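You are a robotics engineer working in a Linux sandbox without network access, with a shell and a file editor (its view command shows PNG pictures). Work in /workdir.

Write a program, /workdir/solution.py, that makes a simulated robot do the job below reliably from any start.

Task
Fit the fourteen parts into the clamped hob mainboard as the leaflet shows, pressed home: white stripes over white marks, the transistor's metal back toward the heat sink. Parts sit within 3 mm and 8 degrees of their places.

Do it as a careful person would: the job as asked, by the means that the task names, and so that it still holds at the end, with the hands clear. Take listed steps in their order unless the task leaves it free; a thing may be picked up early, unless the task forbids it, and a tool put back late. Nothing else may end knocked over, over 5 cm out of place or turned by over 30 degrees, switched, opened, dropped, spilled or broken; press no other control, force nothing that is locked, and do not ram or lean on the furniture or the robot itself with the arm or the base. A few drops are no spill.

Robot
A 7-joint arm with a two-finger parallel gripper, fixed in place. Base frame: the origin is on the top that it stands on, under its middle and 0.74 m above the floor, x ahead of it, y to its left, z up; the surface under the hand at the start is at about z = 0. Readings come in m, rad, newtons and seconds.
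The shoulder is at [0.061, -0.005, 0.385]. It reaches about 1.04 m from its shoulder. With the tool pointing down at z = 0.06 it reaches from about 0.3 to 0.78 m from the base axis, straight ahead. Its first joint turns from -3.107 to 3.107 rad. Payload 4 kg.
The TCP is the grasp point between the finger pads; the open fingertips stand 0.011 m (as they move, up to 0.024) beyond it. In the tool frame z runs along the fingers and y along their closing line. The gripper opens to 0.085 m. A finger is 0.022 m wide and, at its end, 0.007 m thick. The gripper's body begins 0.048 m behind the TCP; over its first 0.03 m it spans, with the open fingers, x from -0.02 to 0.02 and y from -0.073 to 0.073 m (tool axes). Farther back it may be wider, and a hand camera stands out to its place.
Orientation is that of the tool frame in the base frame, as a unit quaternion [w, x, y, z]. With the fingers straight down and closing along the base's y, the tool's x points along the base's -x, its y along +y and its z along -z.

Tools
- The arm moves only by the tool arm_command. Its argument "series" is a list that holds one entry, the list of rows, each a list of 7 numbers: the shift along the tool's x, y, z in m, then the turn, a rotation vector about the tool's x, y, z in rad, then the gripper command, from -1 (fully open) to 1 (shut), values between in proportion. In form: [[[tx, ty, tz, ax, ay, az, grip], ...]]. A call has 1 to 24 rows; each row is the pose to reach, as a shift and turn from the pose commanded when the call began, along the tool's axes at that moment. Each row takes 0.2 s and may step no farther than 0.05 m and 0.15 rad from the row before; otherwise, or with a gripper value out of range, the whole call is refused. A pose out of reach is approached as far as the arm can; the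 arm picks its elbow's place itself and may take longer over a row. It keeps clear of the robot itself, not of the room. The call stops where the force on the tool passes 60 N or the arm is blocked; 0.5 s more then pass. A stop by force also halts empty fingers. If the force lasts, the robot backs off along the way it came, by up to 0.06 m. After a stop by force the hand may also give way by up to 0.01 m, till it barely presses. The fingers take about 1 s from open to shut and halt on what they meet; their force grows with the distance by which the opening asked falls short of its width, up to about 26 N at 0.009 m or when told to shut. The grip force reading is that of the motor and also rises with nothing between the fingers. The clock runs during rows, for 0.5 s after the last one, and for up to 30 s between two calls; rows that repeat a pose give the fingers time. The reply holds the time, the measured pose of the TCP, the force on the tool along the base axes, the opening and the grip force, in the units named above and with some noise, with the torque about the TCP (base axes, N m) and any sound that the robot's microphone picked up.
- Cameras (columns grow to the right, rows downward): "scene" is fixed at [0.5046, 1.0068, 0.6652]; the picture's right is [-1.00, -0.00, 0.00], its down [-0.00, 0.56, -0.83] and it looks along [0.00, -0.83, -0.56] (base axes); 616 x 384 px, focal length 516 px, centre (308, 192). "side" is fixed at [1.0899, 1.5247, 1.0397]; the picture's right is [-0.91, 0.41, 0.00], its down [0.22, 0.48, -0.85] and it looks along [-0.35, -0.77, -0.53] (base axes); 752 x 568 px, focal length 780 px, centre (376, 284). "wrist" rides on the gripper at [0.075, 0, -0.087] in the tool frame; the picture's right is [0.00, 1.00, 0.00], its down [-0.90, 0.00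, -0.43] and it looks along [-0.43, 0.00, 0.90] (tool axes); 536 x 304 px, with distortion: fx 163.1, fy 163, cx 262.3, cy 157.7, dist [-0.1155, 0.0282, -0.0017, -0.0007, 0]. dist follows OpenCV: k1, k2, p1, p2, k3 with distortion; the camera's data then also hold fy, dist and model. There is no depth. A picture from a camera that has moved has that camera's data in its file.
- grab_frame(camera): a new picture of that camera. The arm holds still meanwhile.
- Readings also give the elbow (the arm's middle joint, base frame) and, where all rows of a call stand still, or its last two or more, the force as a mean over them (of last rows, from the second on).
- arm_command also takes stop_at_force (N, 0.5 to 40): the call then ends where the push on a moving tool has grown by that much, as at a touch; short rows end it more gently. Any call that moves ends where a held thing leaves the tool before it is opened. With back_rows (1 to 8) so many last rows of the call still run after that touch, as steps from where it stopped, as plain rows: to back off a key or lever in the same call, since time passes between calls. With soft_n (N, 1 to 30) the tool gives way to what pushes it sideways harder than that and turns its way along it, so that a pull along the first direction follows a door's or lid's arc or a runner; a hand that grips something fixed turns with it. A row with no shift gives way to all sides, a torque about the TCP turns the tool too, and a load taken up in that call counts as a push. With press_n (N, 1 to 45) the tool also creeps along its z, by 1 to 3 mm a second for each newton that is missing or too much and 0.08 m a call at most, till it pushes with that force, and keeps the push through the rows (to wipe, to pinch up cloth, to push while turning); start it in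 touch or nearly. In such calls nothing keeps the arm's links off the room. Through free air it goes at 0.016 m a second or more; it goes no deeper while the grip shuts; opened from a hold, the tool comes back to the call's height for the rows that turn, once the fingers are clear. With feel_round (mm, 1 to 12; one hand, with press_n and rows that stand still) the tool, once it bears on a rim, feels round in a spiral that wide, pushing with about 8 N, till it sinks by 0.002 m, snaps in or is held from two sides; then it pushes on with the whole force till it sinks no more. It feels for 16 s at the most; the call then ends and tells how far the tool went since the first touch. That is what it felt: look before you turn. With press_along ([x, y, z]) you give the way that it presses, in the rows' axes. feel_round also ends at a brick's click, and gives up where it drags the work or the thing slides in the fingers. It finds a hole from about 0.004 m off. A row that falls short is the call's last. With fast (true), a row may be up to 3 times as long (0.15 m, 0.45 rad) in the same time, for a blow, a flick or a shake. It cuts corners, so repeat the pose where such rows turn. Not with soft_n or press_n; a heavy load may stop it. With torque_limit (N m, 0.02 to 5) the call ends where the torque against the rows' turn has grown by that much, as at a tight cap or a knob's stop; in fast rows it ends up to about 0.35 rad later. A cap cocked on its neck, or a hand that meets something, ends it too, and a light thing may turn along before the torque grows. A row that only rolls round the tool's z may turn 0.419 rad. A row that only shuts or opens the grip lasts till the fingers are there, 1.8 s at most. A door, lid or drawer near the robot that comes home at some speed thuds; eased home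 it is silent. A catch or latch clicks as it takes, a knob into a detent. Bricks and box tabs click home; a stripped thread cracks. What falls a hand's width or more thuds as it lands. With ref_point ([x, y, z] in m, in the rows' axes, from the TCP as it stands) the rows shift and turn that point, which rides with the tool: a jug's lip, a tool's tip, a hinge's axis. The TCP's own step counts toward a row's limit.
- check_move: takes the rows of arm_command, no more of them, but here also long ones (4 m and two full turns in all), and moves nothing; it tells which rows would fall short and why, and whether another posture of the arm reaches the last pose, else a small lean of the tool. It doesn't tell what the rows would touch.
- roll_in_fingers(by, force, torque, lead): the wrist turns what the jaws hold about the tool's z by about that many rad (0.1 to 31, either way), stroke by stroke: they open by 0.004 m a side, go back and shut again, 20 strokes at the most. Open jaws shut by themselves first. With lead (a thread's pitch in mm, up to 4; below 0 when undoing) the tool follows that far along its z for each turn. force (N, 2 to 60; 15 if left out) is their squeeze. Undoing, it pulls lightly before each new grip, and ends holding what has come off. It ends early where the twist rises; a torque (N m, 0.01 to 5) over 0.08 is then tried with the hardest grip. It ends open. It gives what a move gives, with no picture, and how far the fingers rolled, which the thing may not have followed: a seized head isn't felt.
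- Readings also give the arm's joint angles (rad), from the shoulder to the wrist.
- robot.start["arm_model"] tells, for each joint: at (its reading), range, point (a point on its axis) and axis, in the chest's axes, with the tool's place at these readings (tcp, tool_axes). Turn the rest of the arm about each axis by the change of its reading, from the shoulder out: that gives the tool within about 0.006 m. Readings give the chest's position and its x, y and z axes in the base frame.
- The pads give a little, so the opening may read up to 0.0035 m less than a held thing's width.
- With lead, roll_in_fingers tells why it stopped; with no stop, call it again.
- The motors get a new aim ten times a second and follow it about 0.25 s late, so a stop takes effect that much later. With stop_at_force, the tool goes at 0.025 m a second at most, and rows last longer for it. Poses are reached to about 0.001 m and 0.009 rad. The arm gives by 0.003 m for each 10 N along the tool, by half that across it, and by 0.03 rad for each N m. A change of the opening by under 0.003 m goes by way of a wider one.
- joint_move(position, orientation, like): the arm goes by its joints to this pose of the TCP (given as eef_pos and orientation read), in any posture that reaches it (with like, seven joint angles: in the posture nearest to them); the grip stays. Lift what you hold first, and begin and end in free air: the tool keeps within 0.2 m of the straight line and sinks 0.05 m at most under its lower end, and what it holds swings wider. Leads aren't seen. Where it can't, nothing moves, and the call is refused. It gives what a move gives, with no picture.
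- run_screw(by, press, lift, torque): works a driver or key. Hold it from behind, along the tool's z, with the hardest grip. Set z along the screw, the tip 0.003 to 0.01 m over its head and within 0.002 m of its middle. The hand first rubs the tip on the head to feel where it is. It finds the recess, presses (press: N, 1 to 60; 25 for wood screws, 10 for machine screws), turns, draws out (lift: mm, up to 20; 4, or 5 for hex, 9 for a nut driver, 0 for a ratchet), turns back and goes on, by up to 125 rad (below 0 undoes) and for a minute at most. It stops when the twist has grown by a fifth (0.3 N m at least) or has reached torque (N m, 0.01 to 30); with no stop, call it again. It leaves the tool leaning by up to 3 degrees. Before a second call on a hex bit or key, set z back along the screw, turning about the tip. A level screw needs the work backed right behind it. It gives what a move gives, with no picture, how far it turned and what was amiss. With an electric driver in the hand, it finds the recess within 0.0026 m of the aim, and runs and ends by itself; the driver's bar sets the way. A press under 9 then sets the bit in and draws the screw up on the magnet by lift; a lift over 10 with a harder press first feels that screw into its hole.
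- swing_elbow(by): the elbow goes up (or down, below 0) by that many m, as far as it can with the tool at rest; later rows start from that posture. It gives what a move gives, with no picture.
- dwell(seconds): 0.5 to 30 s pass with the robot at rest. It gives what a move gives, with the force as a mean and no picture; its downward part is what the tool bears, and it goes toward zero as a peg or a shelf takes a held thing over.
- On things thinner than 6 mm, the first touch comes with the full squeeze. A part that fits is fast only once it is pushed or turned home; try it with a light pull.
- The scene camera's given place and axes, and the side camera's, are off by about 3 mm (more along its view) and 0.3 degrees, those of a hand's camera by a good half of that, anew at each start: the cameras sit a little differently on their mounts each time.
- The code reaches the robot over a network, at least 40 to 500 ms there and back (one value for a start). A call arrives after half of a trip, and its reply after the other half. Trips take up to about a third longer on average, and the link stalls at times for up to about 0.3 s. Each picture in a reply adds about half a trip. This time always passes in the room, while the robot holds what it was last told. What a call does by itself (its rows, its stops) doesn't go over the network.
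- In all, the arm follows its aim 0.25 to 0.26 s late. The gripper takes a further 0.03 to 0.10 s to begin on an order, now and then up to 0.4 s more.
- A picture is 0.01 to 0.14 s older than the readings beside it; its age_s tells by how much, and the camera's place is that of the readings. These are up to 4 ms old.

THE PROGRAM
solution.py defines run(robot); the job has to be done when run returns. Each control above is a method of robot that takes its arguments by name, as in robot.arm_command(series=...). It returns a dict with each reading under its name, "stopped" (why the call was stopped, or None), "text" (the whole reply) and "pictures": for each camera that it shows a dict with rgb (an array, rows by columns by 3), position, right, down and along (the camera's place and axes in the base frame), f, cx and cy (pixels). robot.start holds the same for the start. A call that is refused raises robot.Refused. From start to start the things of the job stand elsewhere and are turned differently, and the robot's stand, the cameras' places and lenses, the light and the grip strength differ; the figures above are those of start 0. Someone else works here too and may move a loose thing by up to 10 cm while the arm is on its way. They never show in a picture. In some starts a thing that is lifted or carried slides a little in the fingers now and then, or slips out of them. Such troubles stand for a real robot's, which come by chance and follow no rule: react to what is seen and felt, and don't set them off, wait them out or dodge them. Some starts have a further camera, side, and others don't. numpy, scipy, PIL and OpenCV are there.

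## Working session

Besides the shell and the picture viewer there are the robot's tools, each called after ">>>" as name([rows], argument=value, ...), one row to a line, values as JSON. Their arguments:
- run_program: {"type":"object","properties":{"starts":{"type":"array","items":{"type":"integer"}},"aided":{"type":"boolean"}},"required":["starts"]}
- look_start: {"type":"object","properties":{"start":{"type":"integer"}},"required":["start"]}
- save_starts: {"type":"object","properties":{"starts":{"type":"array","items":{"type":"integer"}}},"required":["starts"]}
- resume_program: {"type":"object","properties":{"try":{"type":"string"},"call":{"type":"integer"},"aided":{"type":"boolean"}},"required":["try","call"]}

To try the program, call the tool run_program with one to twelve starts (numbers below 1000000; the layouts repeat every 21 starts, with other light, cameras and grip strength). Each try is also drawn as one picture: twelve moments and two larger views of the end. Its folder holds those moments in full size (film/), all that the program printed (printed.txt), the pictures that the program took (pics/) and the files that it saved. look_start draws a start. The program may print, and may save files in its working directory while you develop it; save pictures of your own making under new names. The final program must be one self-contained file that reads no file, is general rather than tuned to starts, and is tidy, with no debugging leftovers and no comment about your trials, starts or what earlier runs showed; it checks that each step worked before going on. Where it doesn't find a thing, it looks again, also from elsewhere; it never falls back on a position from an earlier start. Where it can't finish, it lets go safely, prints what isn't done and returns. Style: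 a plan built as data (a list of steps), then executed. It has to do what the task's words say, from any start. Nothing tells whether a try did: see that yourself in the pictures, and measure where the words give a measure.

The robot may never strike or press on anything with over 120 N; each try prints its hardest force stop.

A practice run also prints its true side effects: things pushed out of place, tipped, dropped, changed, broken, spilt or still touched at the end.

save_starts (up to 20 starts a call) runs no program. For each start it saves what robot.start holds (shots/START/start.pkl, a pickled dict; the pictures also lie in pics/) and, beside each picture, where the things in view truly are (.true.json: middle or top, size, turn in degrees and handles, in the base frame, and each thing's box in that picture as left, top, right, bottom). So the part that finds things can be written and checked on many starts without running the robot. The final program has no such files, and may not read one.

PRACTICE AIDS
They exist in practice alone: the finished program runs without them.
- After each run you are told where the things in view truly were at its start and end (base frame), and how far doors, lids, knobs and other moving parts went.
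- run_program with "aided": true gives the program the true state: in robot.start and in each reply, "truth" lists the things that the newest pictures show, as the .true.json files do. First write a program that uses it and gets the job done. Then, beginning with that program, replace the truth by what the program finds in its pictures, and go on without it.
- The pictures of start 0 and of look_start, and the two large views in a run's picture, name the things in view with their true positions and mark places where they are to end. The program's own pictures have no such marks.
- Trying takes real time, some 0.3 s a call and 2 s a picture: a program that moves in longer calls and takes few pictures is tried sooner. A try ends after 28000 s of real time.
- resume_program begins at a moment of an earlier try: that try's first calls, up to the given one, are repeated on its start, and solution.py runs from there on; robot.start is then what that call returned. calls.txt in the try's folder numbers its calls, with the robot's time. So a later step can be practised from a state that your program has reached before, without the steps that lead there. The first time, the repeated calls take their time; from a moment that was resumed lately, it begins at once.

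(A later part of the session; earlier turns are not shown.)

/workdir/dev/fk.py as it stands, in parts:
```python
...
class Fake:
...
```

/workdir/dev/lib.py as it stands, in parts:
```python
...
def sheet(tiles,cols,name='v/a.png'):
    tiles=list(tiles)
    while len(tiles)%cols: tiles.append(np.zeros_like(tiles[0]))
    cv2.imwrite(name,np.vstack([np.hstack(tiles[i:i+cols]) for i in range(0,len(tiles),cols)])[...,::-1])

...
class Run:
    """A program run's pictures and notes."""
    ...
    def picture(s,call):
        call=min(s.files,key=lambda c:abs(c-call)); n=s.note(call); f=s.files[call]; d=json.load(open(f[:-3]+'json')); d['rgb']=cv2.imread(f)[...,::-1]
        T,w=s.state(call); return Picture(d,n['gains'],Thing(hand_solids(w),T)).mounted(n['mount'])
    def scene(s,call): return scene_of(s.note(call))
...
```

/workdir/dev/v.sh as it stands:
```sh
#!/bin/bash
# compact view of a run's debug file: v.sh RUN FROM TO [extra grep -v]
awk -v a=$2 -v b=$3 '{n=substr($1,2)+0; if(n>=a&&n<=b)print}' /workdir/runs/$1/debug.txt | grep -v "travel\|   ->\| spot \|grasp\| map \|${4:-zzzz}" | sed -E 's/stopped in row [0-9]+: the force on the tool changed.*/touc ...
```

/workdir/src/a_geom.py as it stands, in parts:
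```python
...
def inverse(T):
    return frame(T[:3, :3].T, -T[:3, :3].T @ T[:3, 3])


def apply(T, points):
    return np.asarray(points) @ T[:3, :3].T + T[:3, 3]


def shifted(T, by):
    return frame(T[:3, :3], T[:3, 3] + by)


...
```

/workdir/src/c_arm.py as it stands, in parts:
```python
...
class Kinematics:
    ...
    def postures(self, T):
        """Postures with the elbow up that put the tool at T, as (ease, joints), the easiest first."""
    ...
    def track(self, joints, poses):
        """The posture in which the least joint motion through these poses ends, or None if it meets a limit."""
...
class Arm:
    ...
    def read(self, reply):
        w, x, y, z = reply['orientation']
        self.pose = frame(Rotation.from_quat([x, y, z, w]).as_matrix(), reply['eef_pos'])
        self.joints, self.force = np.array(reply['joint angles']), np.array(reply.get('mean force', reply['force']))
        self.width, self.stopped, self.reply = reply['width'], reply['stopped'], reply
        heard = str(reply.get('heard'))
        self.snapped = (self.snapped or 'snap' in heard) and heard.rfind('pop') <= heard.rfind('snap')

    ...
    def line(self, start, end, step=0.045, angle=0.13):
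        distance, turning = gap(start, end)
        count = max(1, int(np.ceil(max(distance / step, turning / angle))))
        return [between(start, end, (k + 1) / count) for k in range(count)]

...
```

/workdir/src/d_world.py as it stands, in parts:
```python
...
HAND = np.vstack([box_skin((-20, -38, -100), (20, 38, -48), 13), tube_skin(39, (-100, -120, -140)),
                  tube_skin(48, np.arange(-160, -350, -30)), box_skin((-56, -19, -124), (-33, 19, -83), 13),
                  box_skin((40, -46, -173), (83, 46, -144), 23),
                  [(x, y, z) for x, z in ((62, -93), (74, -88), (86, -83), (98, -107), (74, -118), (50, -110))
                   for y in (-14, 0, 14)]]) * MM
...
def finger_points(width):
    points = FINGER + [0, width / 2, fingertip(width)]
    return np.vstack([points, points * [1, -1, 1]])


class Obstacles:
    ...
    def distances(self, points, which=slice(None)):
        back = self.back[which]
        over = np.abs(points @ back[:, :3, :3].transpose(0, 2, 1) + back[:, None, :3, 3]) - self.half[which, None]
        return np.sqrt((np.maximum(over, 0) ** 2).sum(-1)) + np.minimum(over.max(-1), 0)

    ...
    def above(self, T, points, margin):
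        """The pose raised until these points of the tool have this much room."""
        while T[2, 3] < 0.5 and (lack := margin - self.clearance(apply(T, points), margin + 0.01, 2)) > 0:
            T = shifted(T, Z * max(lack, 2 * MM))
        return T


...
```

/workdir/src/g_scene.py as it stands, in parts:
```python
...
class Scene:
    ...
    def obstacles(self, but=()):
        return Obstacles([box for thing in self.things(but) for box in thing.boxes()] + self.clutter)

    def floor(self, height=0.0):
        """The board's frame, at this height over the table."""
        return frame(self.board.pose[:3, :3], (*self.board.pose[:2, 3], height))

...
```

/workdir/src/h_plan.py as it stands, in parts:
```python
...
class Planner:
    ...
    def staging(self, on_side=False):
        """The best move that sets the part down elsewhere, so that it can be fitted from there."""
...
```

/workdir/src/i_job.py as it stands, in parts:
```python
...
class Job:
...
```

```bash
cd /workdir && cat src/d_world.py && cat dev/fk.py
```

```text
# ---------------------------------------------------------------- keeping clear, and choosing grips

PAD = 22 * MM
HAND = np.vstack([box_skin((-20, -38, -100), (20, 38, -48), 13), tube_skin(39, (-100, -120, -140)),
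                  tube_skin(48, np.arange(-160, -350, -30)), box_skin((-56, -19, -124), (-33, 19, -83), 13),
                  box_skin((40, -46, -173), (83, 46, -144), 23),
                  [(x, y, z) for x, z in ((62, -93), (74, -88), (86, -83), (98, -107), (74, -118), (50, -110))
                   for y in (-14, 0, 14)]]) * MM
FINGER = np.vstack([lattice(np.linspace(-11, 11, 7), (0, 3.3, 6.7), (0, -4, -9, -16, -26, -37)),
                    lattice((-7.5, 0, 7.5), (10, 13.7), (-6.5, -12, -18, -25, -32)),
                    [(x, y, z) for x in (-17, -6, 6, 17) for y, z in ((8, -39), (17, -39), (24, -43), (31, -48),
                                                                     (36, -56), (36, -70), (36, -85))]]) * MM


def finger_points(width):
    points = FINGER + [0, width / 2, fingertip(width)]
    return np.vstack([points, points * [1, -1, 1]])


class Obstacles:
    """The table and a set of boxes, each given as its pose and half size."""

    def __init__(self, boxes):
        self.table = 0.0
        self.back = np.array([inverse(T) for T, _ in boxes]).reshape(-1, 4, 4)
        self.half = np.array([half for _, half in boxes]).reshape(-1, 3)

    def distances(self, points, which=slice(None)):
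        back = self.back[which]
        over = np.abs(points @ back[:, :3, :3].transpose(0, 2, 1) + back[:, None, :3, 3]) - self.half[which, None]
        return np.sqrt((np.maximum(over, 0) ** 2).sum(-1)) + np.minimum(over.max(-1), 0)

    def clearance(self, points, enough=0.03, tall_factor=1):
        """How far these points are from everything; the distances from tall things count so many times."""
        middle = (points.min(0) + points.max(0)) / 2
        near = self.distances(middle[None])[:, 0] < np.linalg.norm(points.max(0) - middle) + enough
        distances = self.distances(points, near).min(1) * np.where(self.half[near, 2] > 0.1, tall_factor, 1)
        return min(enough, points[:, 2].min() - self.table, distances.min(initial=1))

    def shortfall(self, T, widths, fingers, body):
        """By how much the hand at T lacks these clearances at these openings; at most zero if it is clear."""
        lack = fingers - self.clearance(apply(T, np.vstack([finger_points(w) for w in widths])), fingers + 0.01)
        return max(lack, body - self.clearance(apply(T, HAND), body + 0.01))

    def above(self, T, points, margin):
        """The pose raised until these points of the tool have this much room."""
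        while T[2, 3] < 0.5 and (lack := margin - self.clearance(apply(T, points), margin + 0.01, 2)) > 0:
            T = shifted(T, Z * max(lack, 2 * MM))
        return T


@dataclass
class Grip:
    """The tool's pose in the part's frame."""
    hand: np.ndarray
    width: float
    hold: float


def contact_patch(part, axis):
    """Points of the part's middle section that pads closing along this axis would bear on, and the width there."""
    x, y, z = (np.linspace(-s / 2, s / 2, int(s / (1.3 * MM)) + 2) for s in part.size)
    line = np.linspace(-0.7, 0.7, 2) * MM
    if part.shape == 'can' and abs(axis[2]) < 0.5:
        return part.middle + lattice(line, z) @ np.stack([np.cross(Z, axis), Z]), part.size[0]
    if part.shape == 'rod':
        return part.middle + lattice(line, x) @ np.stack([np.cross(X, axis), X]), part.size[1]
    along = np.argmax(np.abs(axis))
    points = lattice(*[[0] if i == along else values for i, values in enumerate((x, y, z))])
    if part.shape == 'ring' and along == 0:
        points = lattice([0], y, (part.size[2] - part.size[0]) / 2 + np.linspace(-2, 2, 4) * MM)
    if along == 2:
        return part.middle - Z * PIN / 2 + points, part.size[2] + PIN
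    return part.middle + points, part.size[along]


def closing_axes(part, pose):
    """Directions in the part's frame along which the fingers may close, as it lies."""
    up = pose[2, :3]
    if part.shape == 'rod':
        return [unit(np.cross(X, up))]
    if part.shape == 'can' and abs(up[2]) < 0.95:
        return [unit(np.cross(Z, up))] + [Z] * int(abs(up[2]) < 0.3)
    if part.shape == 'can':
        return [turn(angle * Z) @ X for angle in np.arange(0, 180, 30) * DEG]
    return [axis for axis in (X, Y, Z) if abs(axis @ up) < 0.62]


def best_grip(part, axes, places, least):
    """The firmest grip with these tool axes that is clear at each place (pose, obstacles, play, clearance)."""
    patch, width = contact_patch(part, axes[:, 1])
    flat, across = (patch - part.middle) @ axes[:, [0, 2]], (patch[0] - part.middle) @ axes[:, 1]
    step = 1.0 * MM
    span = np.abs(flat[:, 0]).max() + 8 * MM
    tips = lattice(np.arange(-int(span / step), int(span / step) + 1) * step,
                   np.arange(flat[:, 1].min() + 2 * MM, min(flat[:, 1].max() + 6 * MM, flat[:, 1].min() + 0.03), step))
    inside = np.minimum(PAD / 2 - np.abs(flat[:, 0] - tips[:, :1]), tips[:, 1:] - flat[:, 1])
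    cover = np.clip(inside / (2 * MM), 0, 1)
    weight = cover.sum(1) + 1e-9
    centre = cover @ flat / weight[:, None]
    spread = np.sqrt(np.maximum(cover @ (flat ** 2).sum(1) / weight - (centre ** 2).sum(1), 0))
    lever = np.linalg.norm((centre @ axes[:, [0, 2]].T)[:, :2], axis=1)
    hold = 5 * np.tanh(spread / (5 * MM)) - 0.12 * lever / MM - 0.03 * np.abs(centre[:, 0] - tips[:, 0]) / MM
    hold -= 0.02 * (tips[:, 1] - flat[:, 1].min()) / MM
    hold[spread < least] = -np.inf
    while np.isfinite(hold.max()):
        i = np.argmax(hold)
        hand = frame(axes, part.middle + axes @ [tips[i, 0], across, tips[i, 1] - fingertip(width)])
        for pose, obstacles, play, clear in places:
            lack = obstacles.shortfall(pose @ hand, (width, min(width + 2 * play, STROKE)), clear, clear + 4 * MM)
            if lack > 0:
                hold[np.linalg.norm(tips - tips[i], axis=1) < max(lack, step / 2)] = -np.inf
                break
        else:
            return Grip(hand, width, hold[i])
    return None


def tool_axes(part, pose, tilts):
    """Tool axes in the part's frame for each way to close on it, with the fingers tilted by these angles."""
    for axis in closing_axes(part, pose):
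        down = unit(axis * (axis @ pose[2, :3]) - pose[2, :3])
        for y, tilt in itertools.product((axis, -axis), tilts):
            z = turn(tilt * DEG * y) @ down
            yield np.stack([np.cross(y, z), y, z], 1), tilt

exec(open('/workdir/dev/lib.py').read())
from multiprocessing import Pool
class Fake:
    class Refused(Exception): pass
    def __init__(s,i):
        s.start=pickle.load(open(f'/workdir/shots/{i}/start.pkl','rb')); s.kin=Kinematics(s.start); s.q=np.array(s.start['joint angles'])
        w,x,y,z=s.start['orientation']; s.T=frame(Rotation.from_quat([x,y,z,w]).as_matrix(),s.start['eef_pos']); s.w=0.085; s.block=0; s.t=0; s.n=dict(j=0)
    def reply(s,**k):
        x,y,z,w=Rotation.from_matrix(s.T[:3,:3]).as_quat()
        return dict(dict(time=round(s.t),eef_pos=s.T[:3,3].tolist(),orientation=[w,x,y,z],force=[0,0,0],wrist_torque=[0,0,0],width=s.w,stopped=None,text='',**{'joint angles':s.q}),**k)
    def arm_command(s,series,**o):
        T0=s.T; last=np.eye(4); assert 1<=len(series[0])<=24
        if o.get('stop_at_force') in (2,2.5) and len(series[0])>5: return s.reply(stopped='touch')
        for r in series[0]:
            S=frame(turn(r[3:6]),r[:3]); d,a=gap(last,S); assert d<=0.05 and a<=0.15,(d,a); last=S
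            q=s.kin.track(s.q,[T0@S]); s.t+=0.2
            if q is None: s.n['short']=s.n.get('short',0)+1; return s.reply(text='out of reach')
            s.q=q; s.T=T0@S; s.w=max((1-r[6])/2*STROKE,s.block if r[6]==1 else 0)
            if r[6]<1: s.block=0
        s.t+=0.8
        if 'press_n' in o: return s.reply(heard='snap' if s.w<1e-4 else None)
        return s.reply()
    def joint_move(s,position,orientation,like):
        w,x,y,z=orientation; s.T=frame(Rotation.from_quat([x,y,z,w]).as_matrix(),position); s.q=np.array(like); s.n['j']+=1; return s.reply()
def one(k):
    global debug,print
    log=[]; debug=lambda *a: log.append(a); print=lambda *a: log.append(('P',)+a)
    S,n=layout(k); F=Fake(n); J=Job(F); J.scene=S; rng=np.random.default_rng(k+int(os.environ.get('SEED',0)))
    def inspect(p):
        return Estimate(p.pose,1,1,0.0 if p.name=='buzzer' else 0.1,lean_of(p,p.pose)>6*DEG)
    J.inspect=inspect; J.picture=lambda *a:None; S.match=lambda *a:1; J.feel_holes=lambda h,p,f: J.descend(h,p,[5])
    pk=J.pick
    def pick(p,m):
        J.arm.open_to(0.02); F.block=0
        oo=J.arm.open_to
        def ot(w,wait=0):
            if w==0: F.block=m.grip.width
            oo(w,wait)
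        J.arm.open_to=ot
        try: return pk(p,m)
        finally: J.arm.open_to=oo
    J.pick=pick
    sd=J.set_down
    def set_down(p,h,m): sd(p,h,m); p.pose=m.goal
    J.set_down=set_down
    out=[]
    for p in S.parts:
        if os.environ.get('SEED'):
            up=p.rests[rng.integers(len(p.rests))] if rng.random()<0.3 else turn(rng.random()*6.3*Z)@Y if p.shape=='can' else Y*rng.choice([1,-1])
            up=Y if up[2]>0.9 and not p.stands else up
            for _ in range(200):
                at=apply(S.floor(),rng.uniform(-1,1,3)*(0.3,0.17,0)); lv=S.ground(at[None])[0]
                T=resting(p,(turn(rng.random()*6.3*Z)@swing(up,Z))[None],at,lv)[0]
                if lv<0.021 and S.obstacles([p]).distances(apply(shifted(T,0.002*Z),p.skin)).min()>0.001 and np.ptp(S.ground(apply(T,p.hull)))==0 and np.linalg.norm(at)>0.3: break
            p.pose=T
        if p.pose is None: out.append(p.name+':-'); continue
        t=time.time(); i0=len(log); keep=p.pose
        for i in range(5):
            try: J.advance(p)
            except Trouble as e:
                log.append(('T',str(e)[:18]))
                if p.pose is None: break
            if p.fitted: break
        if not p.fitted: p.pose=S.seats(p)[0]; p.fitted=True; log.append(('T','FAILED '+pose_text(S,p,keep)))
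        d=''
        for a in log[i0:]:
            if a[0]=='move':
                up=eval(a[8].split('up ')[1].split(' yaw')[0])
                d+=('' if a[1]==p.name else a[1])+('F' if a[2]!='set_down' else 'P' if 0.3<up[2]<0.95 else 'T' if up[2]<-0.9 else 'E' if abs(up[0])>0.9 and p.shape!='can' else 's')+('%.0f'%a[4] if a[4]<2 else '')+('t%d'%(a[6]*1000) if a[6]<PLAY else '')+('z' if abs(a[7][0][2])>0.5 else '')
            if a[0]=='T': d+='<'+a[1]+'>'
            if a[0]=='top touch' and a[3]>9: d+='L%d'%a[3]
        if d not in('F','sF'): out.append(f'{p.name[:6]}:{d}'+(f'({time.time()-t:.0f}s)' if time.time()-t>40 else ''))
    pickle.dump(log,open(f'v/fk{k}.pkl','wb'))
    return f'{k} {F.n} '+' '.join(out)
with Pool(2) as pool:
    for o in pool.imap(one,[k for k in range(21) if k!=18] if sys.argv[1]=='all' else eval(sys.argv[1])): sys.stdout.write(o+'\n'); sys.stdout.flush()
```

```bash
cd /workdir && cat > /tmp/nw.py <<'EOF'
exec(open('/workdir/dev/fk.py').read().split('def one')[0])
R=Run('014_start6'); call=169
S=R.scene(call); F=Fake(6); J=Job(F); J.scene=S
r=[r for n,k,r in R.L[:call] if 'eef_pos' in r][-1]; J.arm.read(r); J.arm.aim=J.arm.pose; F.q=J.arm.joints; F.T=J.arm.pose; F.w=J.arm.width
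p=[p for p in S.parts if p.name=='black capacitor'][0]
m=Planner(S,J.arm.kinematics,p).staging()
goal=m.source@m.grip.hand; print(goal, apply(inverse(S.floor()),goal[:3,3]), inverse(S.floor())[:3,:3]@goal[:3,:3])
ob=S.obstacles(); op=m.grip.width+2*m.play
pts=np.vstack([HAND,finger_points(op)]); hover=ob.above(goal,pts,0.01); print(hover[2,3]-goal[2,3])
K=J.arm.kinematics; arm=J.arm
print('arm',arm.joints, arm.aim)
for e,q in K.postures(hover):
    print(round(e,2),q.round(2),K.track(q,[hover,goal]))
    for l in (0,0.04,0.09,0.16,0.26):
        tops=[ob.above(shifted(T,l*Z),pts,0.03) for T in (arm.aim,hover)]
        print('  ',l,[round(T[2,3],2) for T in tops],[K.track(a,arm.line(T,top)) is not None for a,T,top in zip((arm.joints,q),(arm.aim,hover),tops)])
EOF
python3 /tmp/nw.py
```

```text
[[-0.1022 -0.9905 -0.092  -0.0354]
 [-0.7361  0.1375 -0.6628 -0.499 ]
 [ 0.6691  0.     -0.7431  0.0256]
 [ 0.      0.      0.      1.    ]] [0.2654 0.1671 0.0256] [[ 0.1009  0.9907  0.0908]
 [ 0.7363 -0.1357  0.6629]
 [ 0.6691  0.     -0.7431]]
0.025861214322394896
arm [-1.15   1.131  0.773  2.121  0.545 -0.422  1.644] [[ 0.5882  0.7065 -0.3936 -0.1054]
 [ 0.5885 -0.7077 -0.3909 -0.4884]
 [-0.5547 -0.0017 -0.832   0.0548]
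 [ 0.      0.      0.      1.    ]]
0.24 [-1.79  1.07 -0.    2.29  0.07 -0.95  0.02] [-1.7965  1.1445  0.0031  2.2635  0.0733 -0.9987  0.0248]
   0 [0.5, 0.5] [True, True]
   0.04 [0.5, 0.5] [True, True]
   0.09 [0.5, 0.5] [True, True]
   0.16 [0.5, 0.5] [True, True]
   0.26 [0.5, 0.5] [True, True]
0.13 [-2.08  1.11 -0.37  2.29 -0.14 -0.96  0.45] [-2.0801  1.203  -0.353   2.254  -0.106  -1.007   0.4518]
   0 [0.5, 0.5] [True, True]
   0.04 [0.5, 0.5] [True, True]
   0.09 [0.5, 0.5] [True, True]
   0.16 [0.5, 0.5] [True, True]
   0.26 [0.5, 0.5] [True, True]
0.13 [-1.51  1.11  0.37  2.29  0.26 -1.01 -0.39] [-1.5106  1.1816  0.3614  2.2731  0.2414 -1.0537 -0.388 ]
   0 [0.5, 0.5] [True, False]
   0.04 [0.5, 0.5] [True, False]
   0.09 [0.5, 0.5] [True, False]
   0.16 [0.5, 0.5] [True, False]
   0.26 [0.5, 0.5] [True, False]
0.02 [-2.32  1.25 -0.7   2.29 -0.32 -1.04  0.85] [-2.3149  1.3416 -0.6638  2.2468 -0.2559 -1.0752  0.8536]
   0 [0.5, 0.5] [True, True]
   0.04 [0.5, 0.5] [True, True]
   0.09 [0.5, 0.5] [True, True]
   0.16 [0.5, 0.5] [True, True]
   0.26 [0.5, 0.5] [True, True]
0.02 [-1.27  1.25  0.7   2.29  0.41 -1.12 -0.77] [-1.2682  1.3018  0.6788  2.2807  0.3672 -1.1568 -0.7621]
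   0 [0.5, 0.5] [True, False]
   0.04 [0.5, 0.5] [True, False]
   0.09 [0.5, 0.5] [True, False]
   0.16 [0.5, 0.5] [True, False]
   0.26 [0.5, 0.5] [True, False]
```

```bash
cd /workdir && grep -n "def stand_solids" -A12 src/*.py && cat >> /tmp/nw.py <<'EOF'
for z in (0.06,0.1,0.2,0.3,0.4,0.5):
    T=hover.copy(); T[2,3]=z; d=ob.distances(apply(T,pts)); i=d.min(1).argmin(); print(z,d.min(),i,np.linalg.inv(ob.back[i])[:3,3],ob.half[i],pts[d[i].argmin()])
EOF
python3 /tmp/nw.py | tail -6
```

```text
src/b_parts.py:194:def stand_solids():
src/b_parts.py-195-    return [block('any', 220, 360, -5, 105, 20, 45), block('any', 120, 120, 0, 500, 60), block('any', 220, 220, 0, 60)]
src/b_parts.py-196-
src/b_parts.py-197-
src/b_parts.py-198-def hand_solids(width):
src/b_parts.py-199-    """Generous bounds of what the hand hides from its camera."""
src/b_parts.py-200-    tip, inner = fingertip(width) / MM, width / 2 / MM
src/b_parts.py-201-    fingers = [block('any', length, thick + 1, tip - 40, tip - short, y=side * (inner + back + thick / 2))
src/b_parts.py-202-               for side in (-1, 1) for length, thick, back, short in ((23, 7, 0, -0.5), (16, 7, 7, 6))]
src/b_parts.py-203-    return fingers + [Solid('any', [(-inner - 17, tip - 33), (inner + 17, tip - 33), (85, -66), (85, -80), (-85, -80), (-85, -66)],
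src/b_parts.py-204-                            -20, 20, 0)]
0.06 0.01386959736056742 15 [ 0.2298 -0.5899  0.45  ] [1.5  0.05 0.45] [ 0.011  -0.0277  0.0222]
0.1 0.01386959736056742 15 [ 0.2298 -0.5899  0.45  ] [1.5  0.05 0.45] [ 0.011  -0.0277  0.0222]
0.2 0.01386959736056742 15 [ 0.2298 -0.5899  0.45  ] [1.5  0.05 0.45] [ 0.011  -0.0277  0.0222]
0.3 0.01386959736056742 15 [ 0.2298 -0.5899  0.45  ] [1.5  0.05 0.45] [ 0.011  -0.0277  0.0222]
0.4 0.01386959736056742 15 [ 0.2298 -0.5899  0.45  ] [1.5  0.05 0.45] [ 0.011  -0.0277  0.0222]
0.5 0.01386959736056742 15 [ 0.2298 -0.5899  0.45  ] [1.5  0.05 0.45] [ 0.011  -0.0277  0.0222]
```

```bash
cd /workdir && grep -n " map " runs/014_start*/debug.txt | cut -c1-120 | head -40; cat > /tmp/mp.py <<'EOF'
exec(open('/workdir/dev/lib.py').read())
R=Run(sys.argv[1]); n=[n for n in R.N if n['kind']=='survey'][int(sys.argv[2])]
print([m[0] for m in n['pics']], n['table'][0].round(2).tolist(), n['gains'])
P=[R.picture(m[0]) for m in n['pics']]
tiles=[np.clip(255*(p.rgb/200).clip(0)**0.75,0,255).astype(np.uint8) for p in P[:6]]
sheet(tiles,2)
EOF
python3 /tmp/mp.py 014_start6 0; cat src/e_board.py | head -75
```

```text
runs/014_start0/debug.txt:6:#10 map 0.86 [-0.015   0.2575  0.    ] 2
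runs/014_start0/debug.txt:23:#44 map 0.8 [-0.004   0.2675  0.    ] 2
runs/014_start12/debug.txt:6:#12 map 0.85 [-0.033   0.2615  0.    ] 2
runs/014_start12/debug.txt:23:#50 map 0.86 [-0.024   0.2645  0.    ] 2
runs/014_start14/debug.txt:6:#9 map 0.8 [0.005  0.2645 0.    ] 2
runs/014_start14/debug.txt:23:#56 map 0.8 [0.009  0.2695 0.    ] 2
runs/014_start14/debug.txt:605:#672 map 0.78 [0.009  0.2665 0.    ] 2
runs/014_start14/debug.txt:616:#714 map 0.78 [0.008  0.2695 0.    ] 2
runs/014_start14/debug.txt:639:#743 map 0.25 [0.008  0.2685 0.    ] 2
runs/014_start14/debug.txt:644:#750 map 0.23 [0.008  0.2685 0.    ] 2
runs/014_start14/debug.txt:655:#778 map 0.19 [0.009  0.2685 0.    ] 2
runs/014_start14/debug.txt:705:#828 map 0.03 [0.429  0.2925 0.    ] 1
runs/014_start14/debug.txt:709:#837 map 0.03 [0.272  0.2885 0.    ] 0
runs/014_start14/debug.txt:718:#858 map 0.03 [0.271  0.2835 0.    ] 1
runs/014_start14/debug.txt:730:#865 map 0.03 [0.27   0.2775 0.    ] 1
runs/014_start14/debug.txt:734:#876 map 0.03 [0.269  0.2725 0.    ] 1
runs/014_start14/debug.txt:744:#909 map 0.04 [0.43   0.2665 0.    ] 1
runs/014_start14/debug.txt:756:#917 map 0.04 [0.3751 0.2563 0.    ] 1
runs/014_start14/debug.txt:763:#920 map 0.04 [0.3731 0.2511 0.    ] 1
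runs/014_start14/debug.txt:777:#942 map 0.03 [0.381  0.2505 0.    ] 1
runs/014_start14/debug.txt:796:#950 map 0.02 [0.277  0.2325 0.    ] 1
runs/014_start14/debug.txt:812:#969 map 0.03 [0.412  0.2265 0.    ] 1
runs/014_start14/debug.txt:831:#978 map 0.01 [0.3848 0.0242 0.    ] 0
runs/014_start14/debug.txt:837:#984 map 0.0 [-0.7679  0.0131  0.    ] 0
runs/014_start14/debug.txt:846:#1003 map 0.0 [-0.7679  0.0131  0.    ] 0
runs/014_start2/debug.txt:6:#12 map 0.79 [0.03   0.2665 0.    ] 2
runs/014_start2/debug.txt:23:#52 map 0.81 [0.033  0.2695 0.    ] 2
runs/014_start6/debug.txt:6:#11 map 0.28 [-0.008   0.2615  0.    ] 2
runs/014_start6/debug.txt:11:#18 map 0.27 [-0.008   0.2615  0.    ] 2
runs/014_start6/debug.txt:28:#55 map 0.27 [0.     0.2585 0.    ] 2
runs/014_start6/debug.txt:764:#711 map 0.26 [-0.001   0.2565  0.    ] 2
runs/014_start6/debug.txt:769:#717 map 0.25 [-0.001   0.2565  0.    ] 2
runs/014_start6/debug.txt:780:#746 map 0.22 [0.     0.2595 0.    ] 2
runs/014_start6/debug.txt:802:#769 map 0.22 [-0.001   0.2565  0.    ] 2
runs/014_start6/debug.txt:807:#775 map 0.2 [-0.001   0.2565  0.    ] 2
runs/014_start6/debug.txt:818:#799 map 0.16 [0.001  0.2575 0.    ] 2
runs/014_start6/debug.txt:840:#827 map 0.36 [-0.1606 -0.0001  0.    ] 2
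runs/014_start6/debug.txt:847:#830 map 0.36 [-0.1606 -0.0001  0.    ] 2
runs/014_start6/debug.txt:861:#850 map 0.26 [-0.0976 -0.0014  0.    ] 2
runs/014_start6/debug.txt:883:#868 map 0.4 [-0.094  -0.0041  0.    ] 1
[5, 8, 11, 16, 18, 32, 34, 38, 40, 42, 44, 46, 49, 51, 55] [[0.75, 0.16], [0.63, 0.2], [-0.47, 0.21], [-0.48, -0.42], [-0.11, -0.43], [0.74, -0.42]] [0.7723 0.7117 0.7042]


# ---------------------------------------------------------------- pictures and the board

TABLE_GREEN = np.array([78, 116, 100], np.float32)
PAINTS = {  # colour beside that green, and the spreads of hue and of brightness
    'black': ((27, 27, 26), 0.045, 0.7), 'grey': ((80, 83, 84), 0.02, 0.55), 'white': ((135, 137, 130), 0.02, 0.55),
    'metal': ((80, 83, 77), 0.035, 0.6), 'brown': ((31, 24, 22), 0.04, 0.6), 'yellow': ((144, 123, 30), 0.05, 0.5),
    'copper': ((88, 60, 20), 0.09, 0.5), 'red': ((105, 35, 29), 0.08, 0.5), 'green': ((24, 62, 31), 0.07, 0.5),
    'brass': ((85, 68, 31), 0.07, 0.5), 'purple': ((68, 41, 94), 0.05, 0.5), 'blue': ((32, 54, 110), 0.06, 0.5),
}
BACKDROPS = {
    'table': ((60, 89, 76), 0.012, 0.55), 'pink': ((135, 92, 102), 0.02, 0.45), 'orange': ((142, 104, 42), 0.04, 0.4),
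    'slate': ((52, 54, 55), 0.025, 0.6), 'shade': ((44, 34, 36), 0.035, 0.6),
}
STRAY = 0.15


def likeness(colours, paint):
    """How much likelier these colours are under this paint than any colour is; STRAY stands for all that it misses."""
    if paint not in PAINTS | BACKDROPS:
        return np.ones(colours.shape[:-1], np.float32)
    colour, hue, brightness = (PAINTS | BACKDROPS)[paint]
    level = np.maximum(colours @ unit(colour).astype(np.float32), 1)
    spread = hue + 1.2 / level
    misfit = ((colours ** 2).sum(-1) / level ** 2 - 1) / spread ** 2 + (np.log(level / np.linalg.norm(colour)) / brightness) ** 2
    return STRAY + 0.15 / (spread ** 2 * brightness) / (1 + np.maximum(misfit, 0) / 5) ** 4


def contrast(likely, otherwise):
    return np.tanh(0.3 * np.log(likely / otherwise))


def purities(colours, behind):
    """For each paint, how far these colours may be taken for it rather than for another paint or the backdrop."""
    likely = {paint: likeness(colours, paint) for paint in PAINTS}
    best = np.maximum(np.max(list(likely.values()), 0) / 4, behind)
    return {paint: np.maximum(value - behind, 0) / (value + best) for paint, value in likely.items()}


def white_balance(rgb):
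    """The gains that bring the table in this picture to its standard green."""
    pixels = rgb.reshape(-1, 3).astype(np.float32)
    red, green, blue = pixels.T
    greenish = (green > 1.25 * red) & (green < 2 * red) & (green > 0.95 * blue) & (green < 1.5 * blue) & (green > 45)
    return TABLE_GREEN / np.median(pixels[greenish], 0) if greenish.sum() > 2000 else np.ones(3, np.float32)


@functools.lru_cache
def pixel_rays(shape, focal, centre, distortion):
    pixels = np.stack(np.meshgrid(np.arange(shape[1]), np.arange(shape[0])), -1).astype(float)
    matrix = np.array([[focal[0], 0, centre[0]], [0, focal[1], centre[1]], [0, 0, 1]])
    flat = cv2.undistortPointsIter(pixels.reshape(-1, 1, 2), matrix, np.array(distortion), None, None, (1, 30, 0))
    rays = np.dstack([flat.reshape(*shape, 2), np.ones(shape)])
    return (rays / np.linalg.norm(rays, axis=-1, keepdims=True)).astype(np.float32)


class Picture:
    def __init__(self, data, gains, hand=None):
        self.rgb, self.hand = (data['rgb'] * gains).astype(np.float32), [hand] if hand else []
        axes = Rotation.from_matrix(np.stack([data['right'], data['down'], data['along']], 1)).as_matrix()
        self.given = self.pose = frame(axes, data['position'])
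        self.focal, self.centre = (data['f'], data.get('fy', data['f'])), (data['cx'], data['cy'])
        self.distortion = tuple(map(float, data.get('dist', np.zeros(5))))
        self.rays = pixel_rays(self.rgb.shape[:2], self.focal, self.centre, self.distortion)

    def mounted(self, mount):
        """Correct the camera's given place by a shift and a turn in its own axes."""
        self.pose = self.given @ frame(turn(mount[3:]), mount[:3])
        return self

    def pixels(self, x, y, z):
        """The columns and rows of points given in the camera's axes."""
        ahead = (z > 0) & (x * x + y * y < 7 * z * z)
        x, y = (value / np.where(ahead, z, np.inf) for value in (x, y))
```

View /workdir/v/a.png

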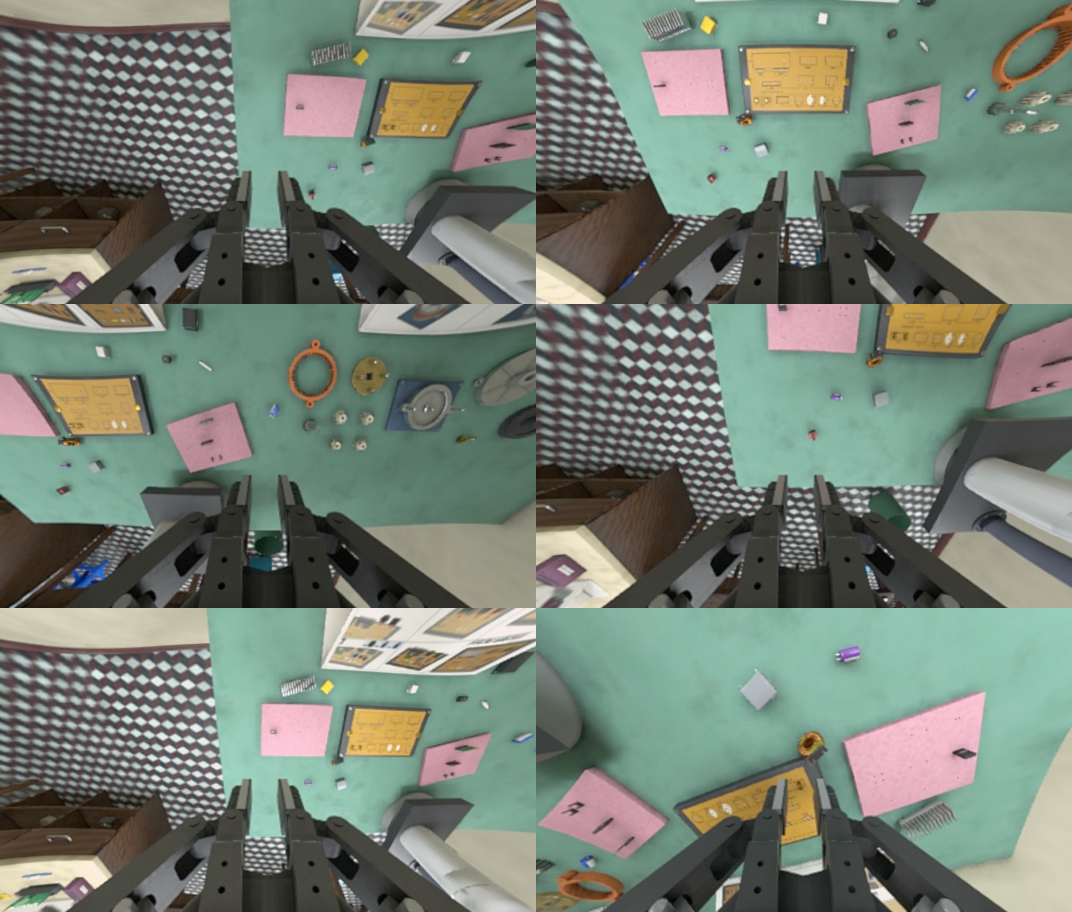

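```bash
cd /workdir && dev/v.sh 014_start6 297 790 "descend\|slide\|NOWAY\|NO TRAVEL\|DETOUR\|NO VIEW" | head -120; grep " spot fuse" runs/014_start6/debug.txt | cut -c1-250 | head -20
```

```text
#297 inspect black capacitor 1 (0.64,0.64,0.029,False,'at [269.9,175.6,8.5] up [0,1,0] yaw 82','ERR [0.1,0.1,-0.5] dyaw 179 tilt 89/90')
#302 inspect black capacitor 2 (0.54,0.53,0.033,False,'at [269.9,175.7,8.5] up [0,1,0] yaw 82','ERR [0.1,0,-0.5] dyaw 179 tilt 89/90')
#302 move black capacitor set_down -6.5 3.4 0.034 0.004 [[0,0,1],[0.7,-0.7,0]] at [345,75,18] up [-1,0,0] yaw -149
#302 TROUBLE the arm finds no way there
#313 inspect ring choke 3 (0.51,0.53,0.249,True,'at [-129.5,-88.3,17.9] up [0.05,-0.48,-0.88] yaw -153','ERR [1.4,-0.7,-1.4] dyaw 3 tilt 151/148')
#313 move ring choke set_down -0.4 1.8 0.033 0.004 [[-1,0,0],[0,0.7,0.7]] at [-165,-135,8] up [0,-1,0] yaw -149
#315 hover 0.631 0.040 0.041
#320 shut 0.034 0.033 [ 0.248 -0.243 0.243] [-0.12 0.03 0.25]
#324 down [-0.579 0.248 -1.111] [ 0. -0.3 -0.5] touch
#334 inspect ring choke 3 (0.49,0.52,0.15,False,'at [-164.5,-135.4,8] up [0,-1,0] yaw -149','ERR [-0.5,0.2,0] dyaw 0 tilt 89/90')
#334 move ring choke set_down 6.5 2.8 0.033 0.004 [[-1,0,0],[0,1,0.3]] at [176.1,-92.7,17.2] up [0,-0.74,0.67] yaw -75
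#336 hover 0.525 0.041 0.041
#341 shut 0.032 0.033 [ 0.473 -0.820 0.504] [ 0.09 -0.19 0.15]
#345 down [-0.153 0.313 4.152 ] [ 0. -0.4 1.3] touch
#358 inspect ring choke 3 (0.52,0.54,0.074,True,'at [174.6,-91.8,17.6] up [-0.09,0.79,0.6] yaw 103','ERR [0.1,-0.6,0.7] dyaw 177 tilt 52/57')
#358 move ring choke plug_in 11.4 3.0 0.033 0.004 [[-1,0,0],[0,0,-1]] at [24,42,38] up [0,0,1] yaw 180
#361 hover 0.475 0.040 0.041
#366 shut 0.033 0.033 [-0.334 -0.176 0.813] [0.18 0.29 0.17]
#370 inhand ring choke [ 0.2 -0.1 -1.3] dyaw 5 tilt 5 toolz [ 0. 0. -1.] match 0.216
#373 touch [0.5 1.5 6.9] True
#375 firm [0.5 0.7 1.8] 
#388 inspect transformer 3 (0.5,0.53,0.298,False,'at [-257.9,-263.9,16.5] up [0,0,1] yaw -72','ERR [-0.3,0,-0.5] dyaw 0 tilt 0/0')
#388 move transformer plug_in 12.3 4.1 0.021 0.004 [[-1,0,0],[0,0.3,-1]] at [78,0,30.5] up [0,0,1] yaw 180
#391 hover 0.554 0.028 0.029
#396 shut 0.021 0.021 [-0.303 0.273 -0.213] [ 0.01 -0.38 0.61]
#399 inhand transformer [-0.2 0.1 0.1] dyaw 0 tilt 0 toolz [-0. -0.3 -1. ] match None
#402 touch [ 0.3 -0.1 7.5] True
#404 firm [ 0.3 -0.1 -0. ] 
#416 inspect grey capacitor 3 (0.71,0.77,0.031,False,'at [-95.7,-171.9,9.5] up [0,1,0] yaw -160','ERR [0.3,-0.8,-0.5] dyaw 179 tilt 89/90')
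#416 move grey capacitor set_down 8.1 3.7 0.032 0.004 [[-1,0,0],[0,-0.9,-0.5]] at [-368.8,43,17.1] up [0,0.74,0.67] yaw 89
#419 hover 0.550 0.040 0.04
#424 shut 0.031 0.032 [0.309 0.237 0.015] [-0.04 0.02 0.37]
#429 down [ 0.674 -0.756 0.812] [-0.4 0.5 0.3] touch
#438 inspect grey capacitor 3 (0.71,0.81,0.038,True,'at [-369.6,44.2,18.1] up [0.04,0.78,0.63] yaw 90','ERR [0.2,-0.3,1.2] dyaw 180 tilt 51/50')
#438 move grey capacitor plug_in 12.4 4.1 0.032 0.004 [[1,0,0],[0,-0.1,-1]] at [20,0,35] up [0,0,1] yaw 0
#441 hover None 0.040 0.04
#446 shut 0.032 0.032 [ 0.126 -0.640 0.8 ] [0.31 0.3 0.79]
#450 inhand grey capacitor [ 0.5 -1. -1. ] dyaw -2 tilt 0 toolz [ 0. -0.1 -1. ] match None
#453 touch [0.9 0.2 8.3] True
#455 firm [0.6 0.4 1. ] 
#471 inspect control card 3 (0.57,0.57,0.106,False,'at [284.2,-38.7,28] up [0,0,1] yaw 16','ERR [0,0.2,0] dyaw 0 tilt 0/0')
#471 move control card plug_in 12.1 4.0 0.04 0.004 [[1,0,0],[0,-0.3,-1]] at [-58,-6,34] up [0,0,1] yaw 0
#474 hover 0.673 0.047 0.048
#479 shut 0.040 0.04 [-0.801 -0.001 0.278 ] [ 0.23 -0.01 -0.14]
#482 inhand control card [ 0.3 -0.4 -2.2] dyaw 0 tilt 1 toolz [-0. -0.3 -1. ] match None
#484 touch [ 0.1 -0.2 9.5] True
#485 firm [ 0.3 -0.2 2.8] 
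#506 inspect relay 3 (0.7,0.9,0.061,False,'at [52.9,123.4,8] up [0,1,0] yaw 82','ERR [0.1,-0.1,0] dyaw 0 tilt 89/90')
#506 move relay set_down 2.1 2.2 0.022 0.004 [[0,0,1],[0.7,-0.7,0]] at [-135,-135,9.5] up [-1,0,0] yaw -179
#511 hover 0.995 0.029 0.030
#516 shut 0.016 0.022 [ 0.203 -0.489 -1.189] [ 0.22 -0.12 0.31]
#523 down [-1.529 0.031 0.831] [-0.3 0.9 0.3] touch
#535 inspect relay 3 (0.7,0.86,0.053,False,'at [-131,-135,9.5] up [-1,0,0] yaw 177','ERR [0.6,-0.5,-0.5] dyaw -3 tilt 89/90')
#535 move relay plug_in 9.8 3.3 0.016 0.004 [[0,-1,0],[0.6,0,-0.8]] at [4,-42,28] up [0,0,1] yaw 0
#538 hover 0.657 0.024 0.024
#542 shut 0.015 0.016 [-0.177 -0.033 -0.104] [-0.25 -0.07 0.32]
#546 inhand relay [ 0.5 -0.4 -0.9] dyaw 1 tilt 1 toolz [-0. 0.6 -0.8] match 0.945
#548 touch [0.3 0.1 8.3] True
#549 firm [0.3 0.5 2.2] 
#566 inspect yellow capacitor 3 (0.68,0.81,0.047,False,'at [-190,116.5,6.5] up [0,1,0] yaw -128','ERR [-0.3,-0.3,-0.5] dyaw 0 tilt 89/90')
#566 move yellow capacitor set_down 3.9 2.9 0.028 0.004 [[0,0,1],[-0.7,-0.7,0]] at [-135,-135,13.5] up [1,0,0] yaw 0
#569 hover 0.668 0.036 0.036
#574 shut 0.022 0.028 [ 0.383 0.104 -0.354] [-0.22 0.05 0.49]
#579 down [-0.029 1.031 -0.301] [0.4 0.2 0.8] touch
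#589 inspect yellow capacitor 3 (0.56,0.7,0.059,False,'at [-131.1,-138.8,13.5] up [-1,0,0] yaw 166','ERR [0.7,-0.1,-0.5] dyaw 178 tilt 89/90')
#589 move yellow capacitor plug_in 10.3 3.7 0.013 0.004 [[0,-1,0],[0.6,0,-0.8]] at [-34,-42,31] up [0,0,1] yaw 0
#592 hover 0.632 0.021 0.021
#597 shut 0.012 0.013 [-0.020 0.098 0.191] [-0.05 0.18 0.09]
#601 inhand yellow capacitor [ 0.3 2.1 -3.1] dyaw 0 tilt 2 toolz [ 0. 0.6 -0.8] match None
#604 touch [ 0.5 -1.2 8.9] True
#605 firm [ 0.3 -1.2 3.2] 
#618 inspect fuse 3 (0,0,0,False,'at [319.2,-147.8,3.2] up [0,0,1] yaw -170','ERR [-27.7,233.9,0.1] dyaw 44 tilt 0/0')
#618 TROUBLE it is not where it seemed to be
#639 inspect fuse 3 (0,0,0,False,'at [354.2,-27.2,3.2] up [0,0,1] yaw -59','ERR [-62.8,113.4,0.1] dyaw 156 tilt 0/0')
#639 TROUBLE it is not where it seemed to be
#658 inspect fuse 3 (0.61,0.75,1.268,False,'at [290.9,86.5,3.1] up [0,0,1] yaw -36','ERR [0.2,-0.4,0.1] dyaw 179 tilt 0/0')
#658 move fuse clip_in 12.5 4.1 0.006 0.004 [[0,-1,0],[0,0,-1]] at [-82,-42,33.3] up [0,0,1] yaw 0
#660 hover 0.738 0.014 0.014
#665 shut 0.006 0.006 [-0.083 -0.660 -0.518] [ 0.05 -0.18 -0.04]
#667 STOP stopped in row 22: the held thing left the tool [-0.9,-0.5,-0.9]
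#667 SHORT [-0.64 0.8 0.3 2.09 -0.72 0.34 -1.59] time: 2643.0
#669 TROUBLE it slipped out of the fingers
#685 inspect fuse 3 (0,0,0,False,'at [-198,-71,3.2] up [0,0,1] yaw 179','ERR [115.4,30.3,-29.8] dyaw -11 tilt 0/11')
#685 TROUBLE it is not where it seemed to be
#703 inspect fuse 3 (0,0.28,0.26,False,'at [-227.2,-72.2,3.2] up [0,0,1] yaw 179','ERR [144.6,31.4,-29.8] dyaw -11 tilt 0/11')
#703 TROUBLE it is not where it seemed to be
#746 errors [('fuse','ERR [-1.4,-84.4,22.2] dyaw')]
#746 SURVEY 2853.4 10 [] 17
#753 inspect fuse 2 (0,0.36,0.095,True,'at [-70.2,35.6,23.8] up [-0.14,-0.29,-0.95] yaw -174','ERR [-12.5,-76.1,-9.2] dyaw -5 tilt 161/11')
#753 TROUBLE it is not where it seemed to be
#55 spot fuse [(0.47, 0.79, 0.64, 0.59, [0.291, 0.086]), (0.18, 0.51, 0.22, 0.27, [0.354, -0.147])]
#65 spot fuse []
#101 spot fuse []
#134 spot fuse [(0.18, 0.5, 0.31, 0.39, [0.322, -0.157])]
#169 spot fuse []
#181 spot fuse []
#193 spot fuse []
#205 spot fuse []
#218 spot fuse []
#230 spot fuse []
#242 spot fuse []
#254 spot fuse []
#266 spot fuse []
#278 spot fuse []
#290 spot fuse []
#302 spot fuse []
#313 spot fuse []
#334 spot fuse []
#358 spot fuse []
#388 spot fuse []
```

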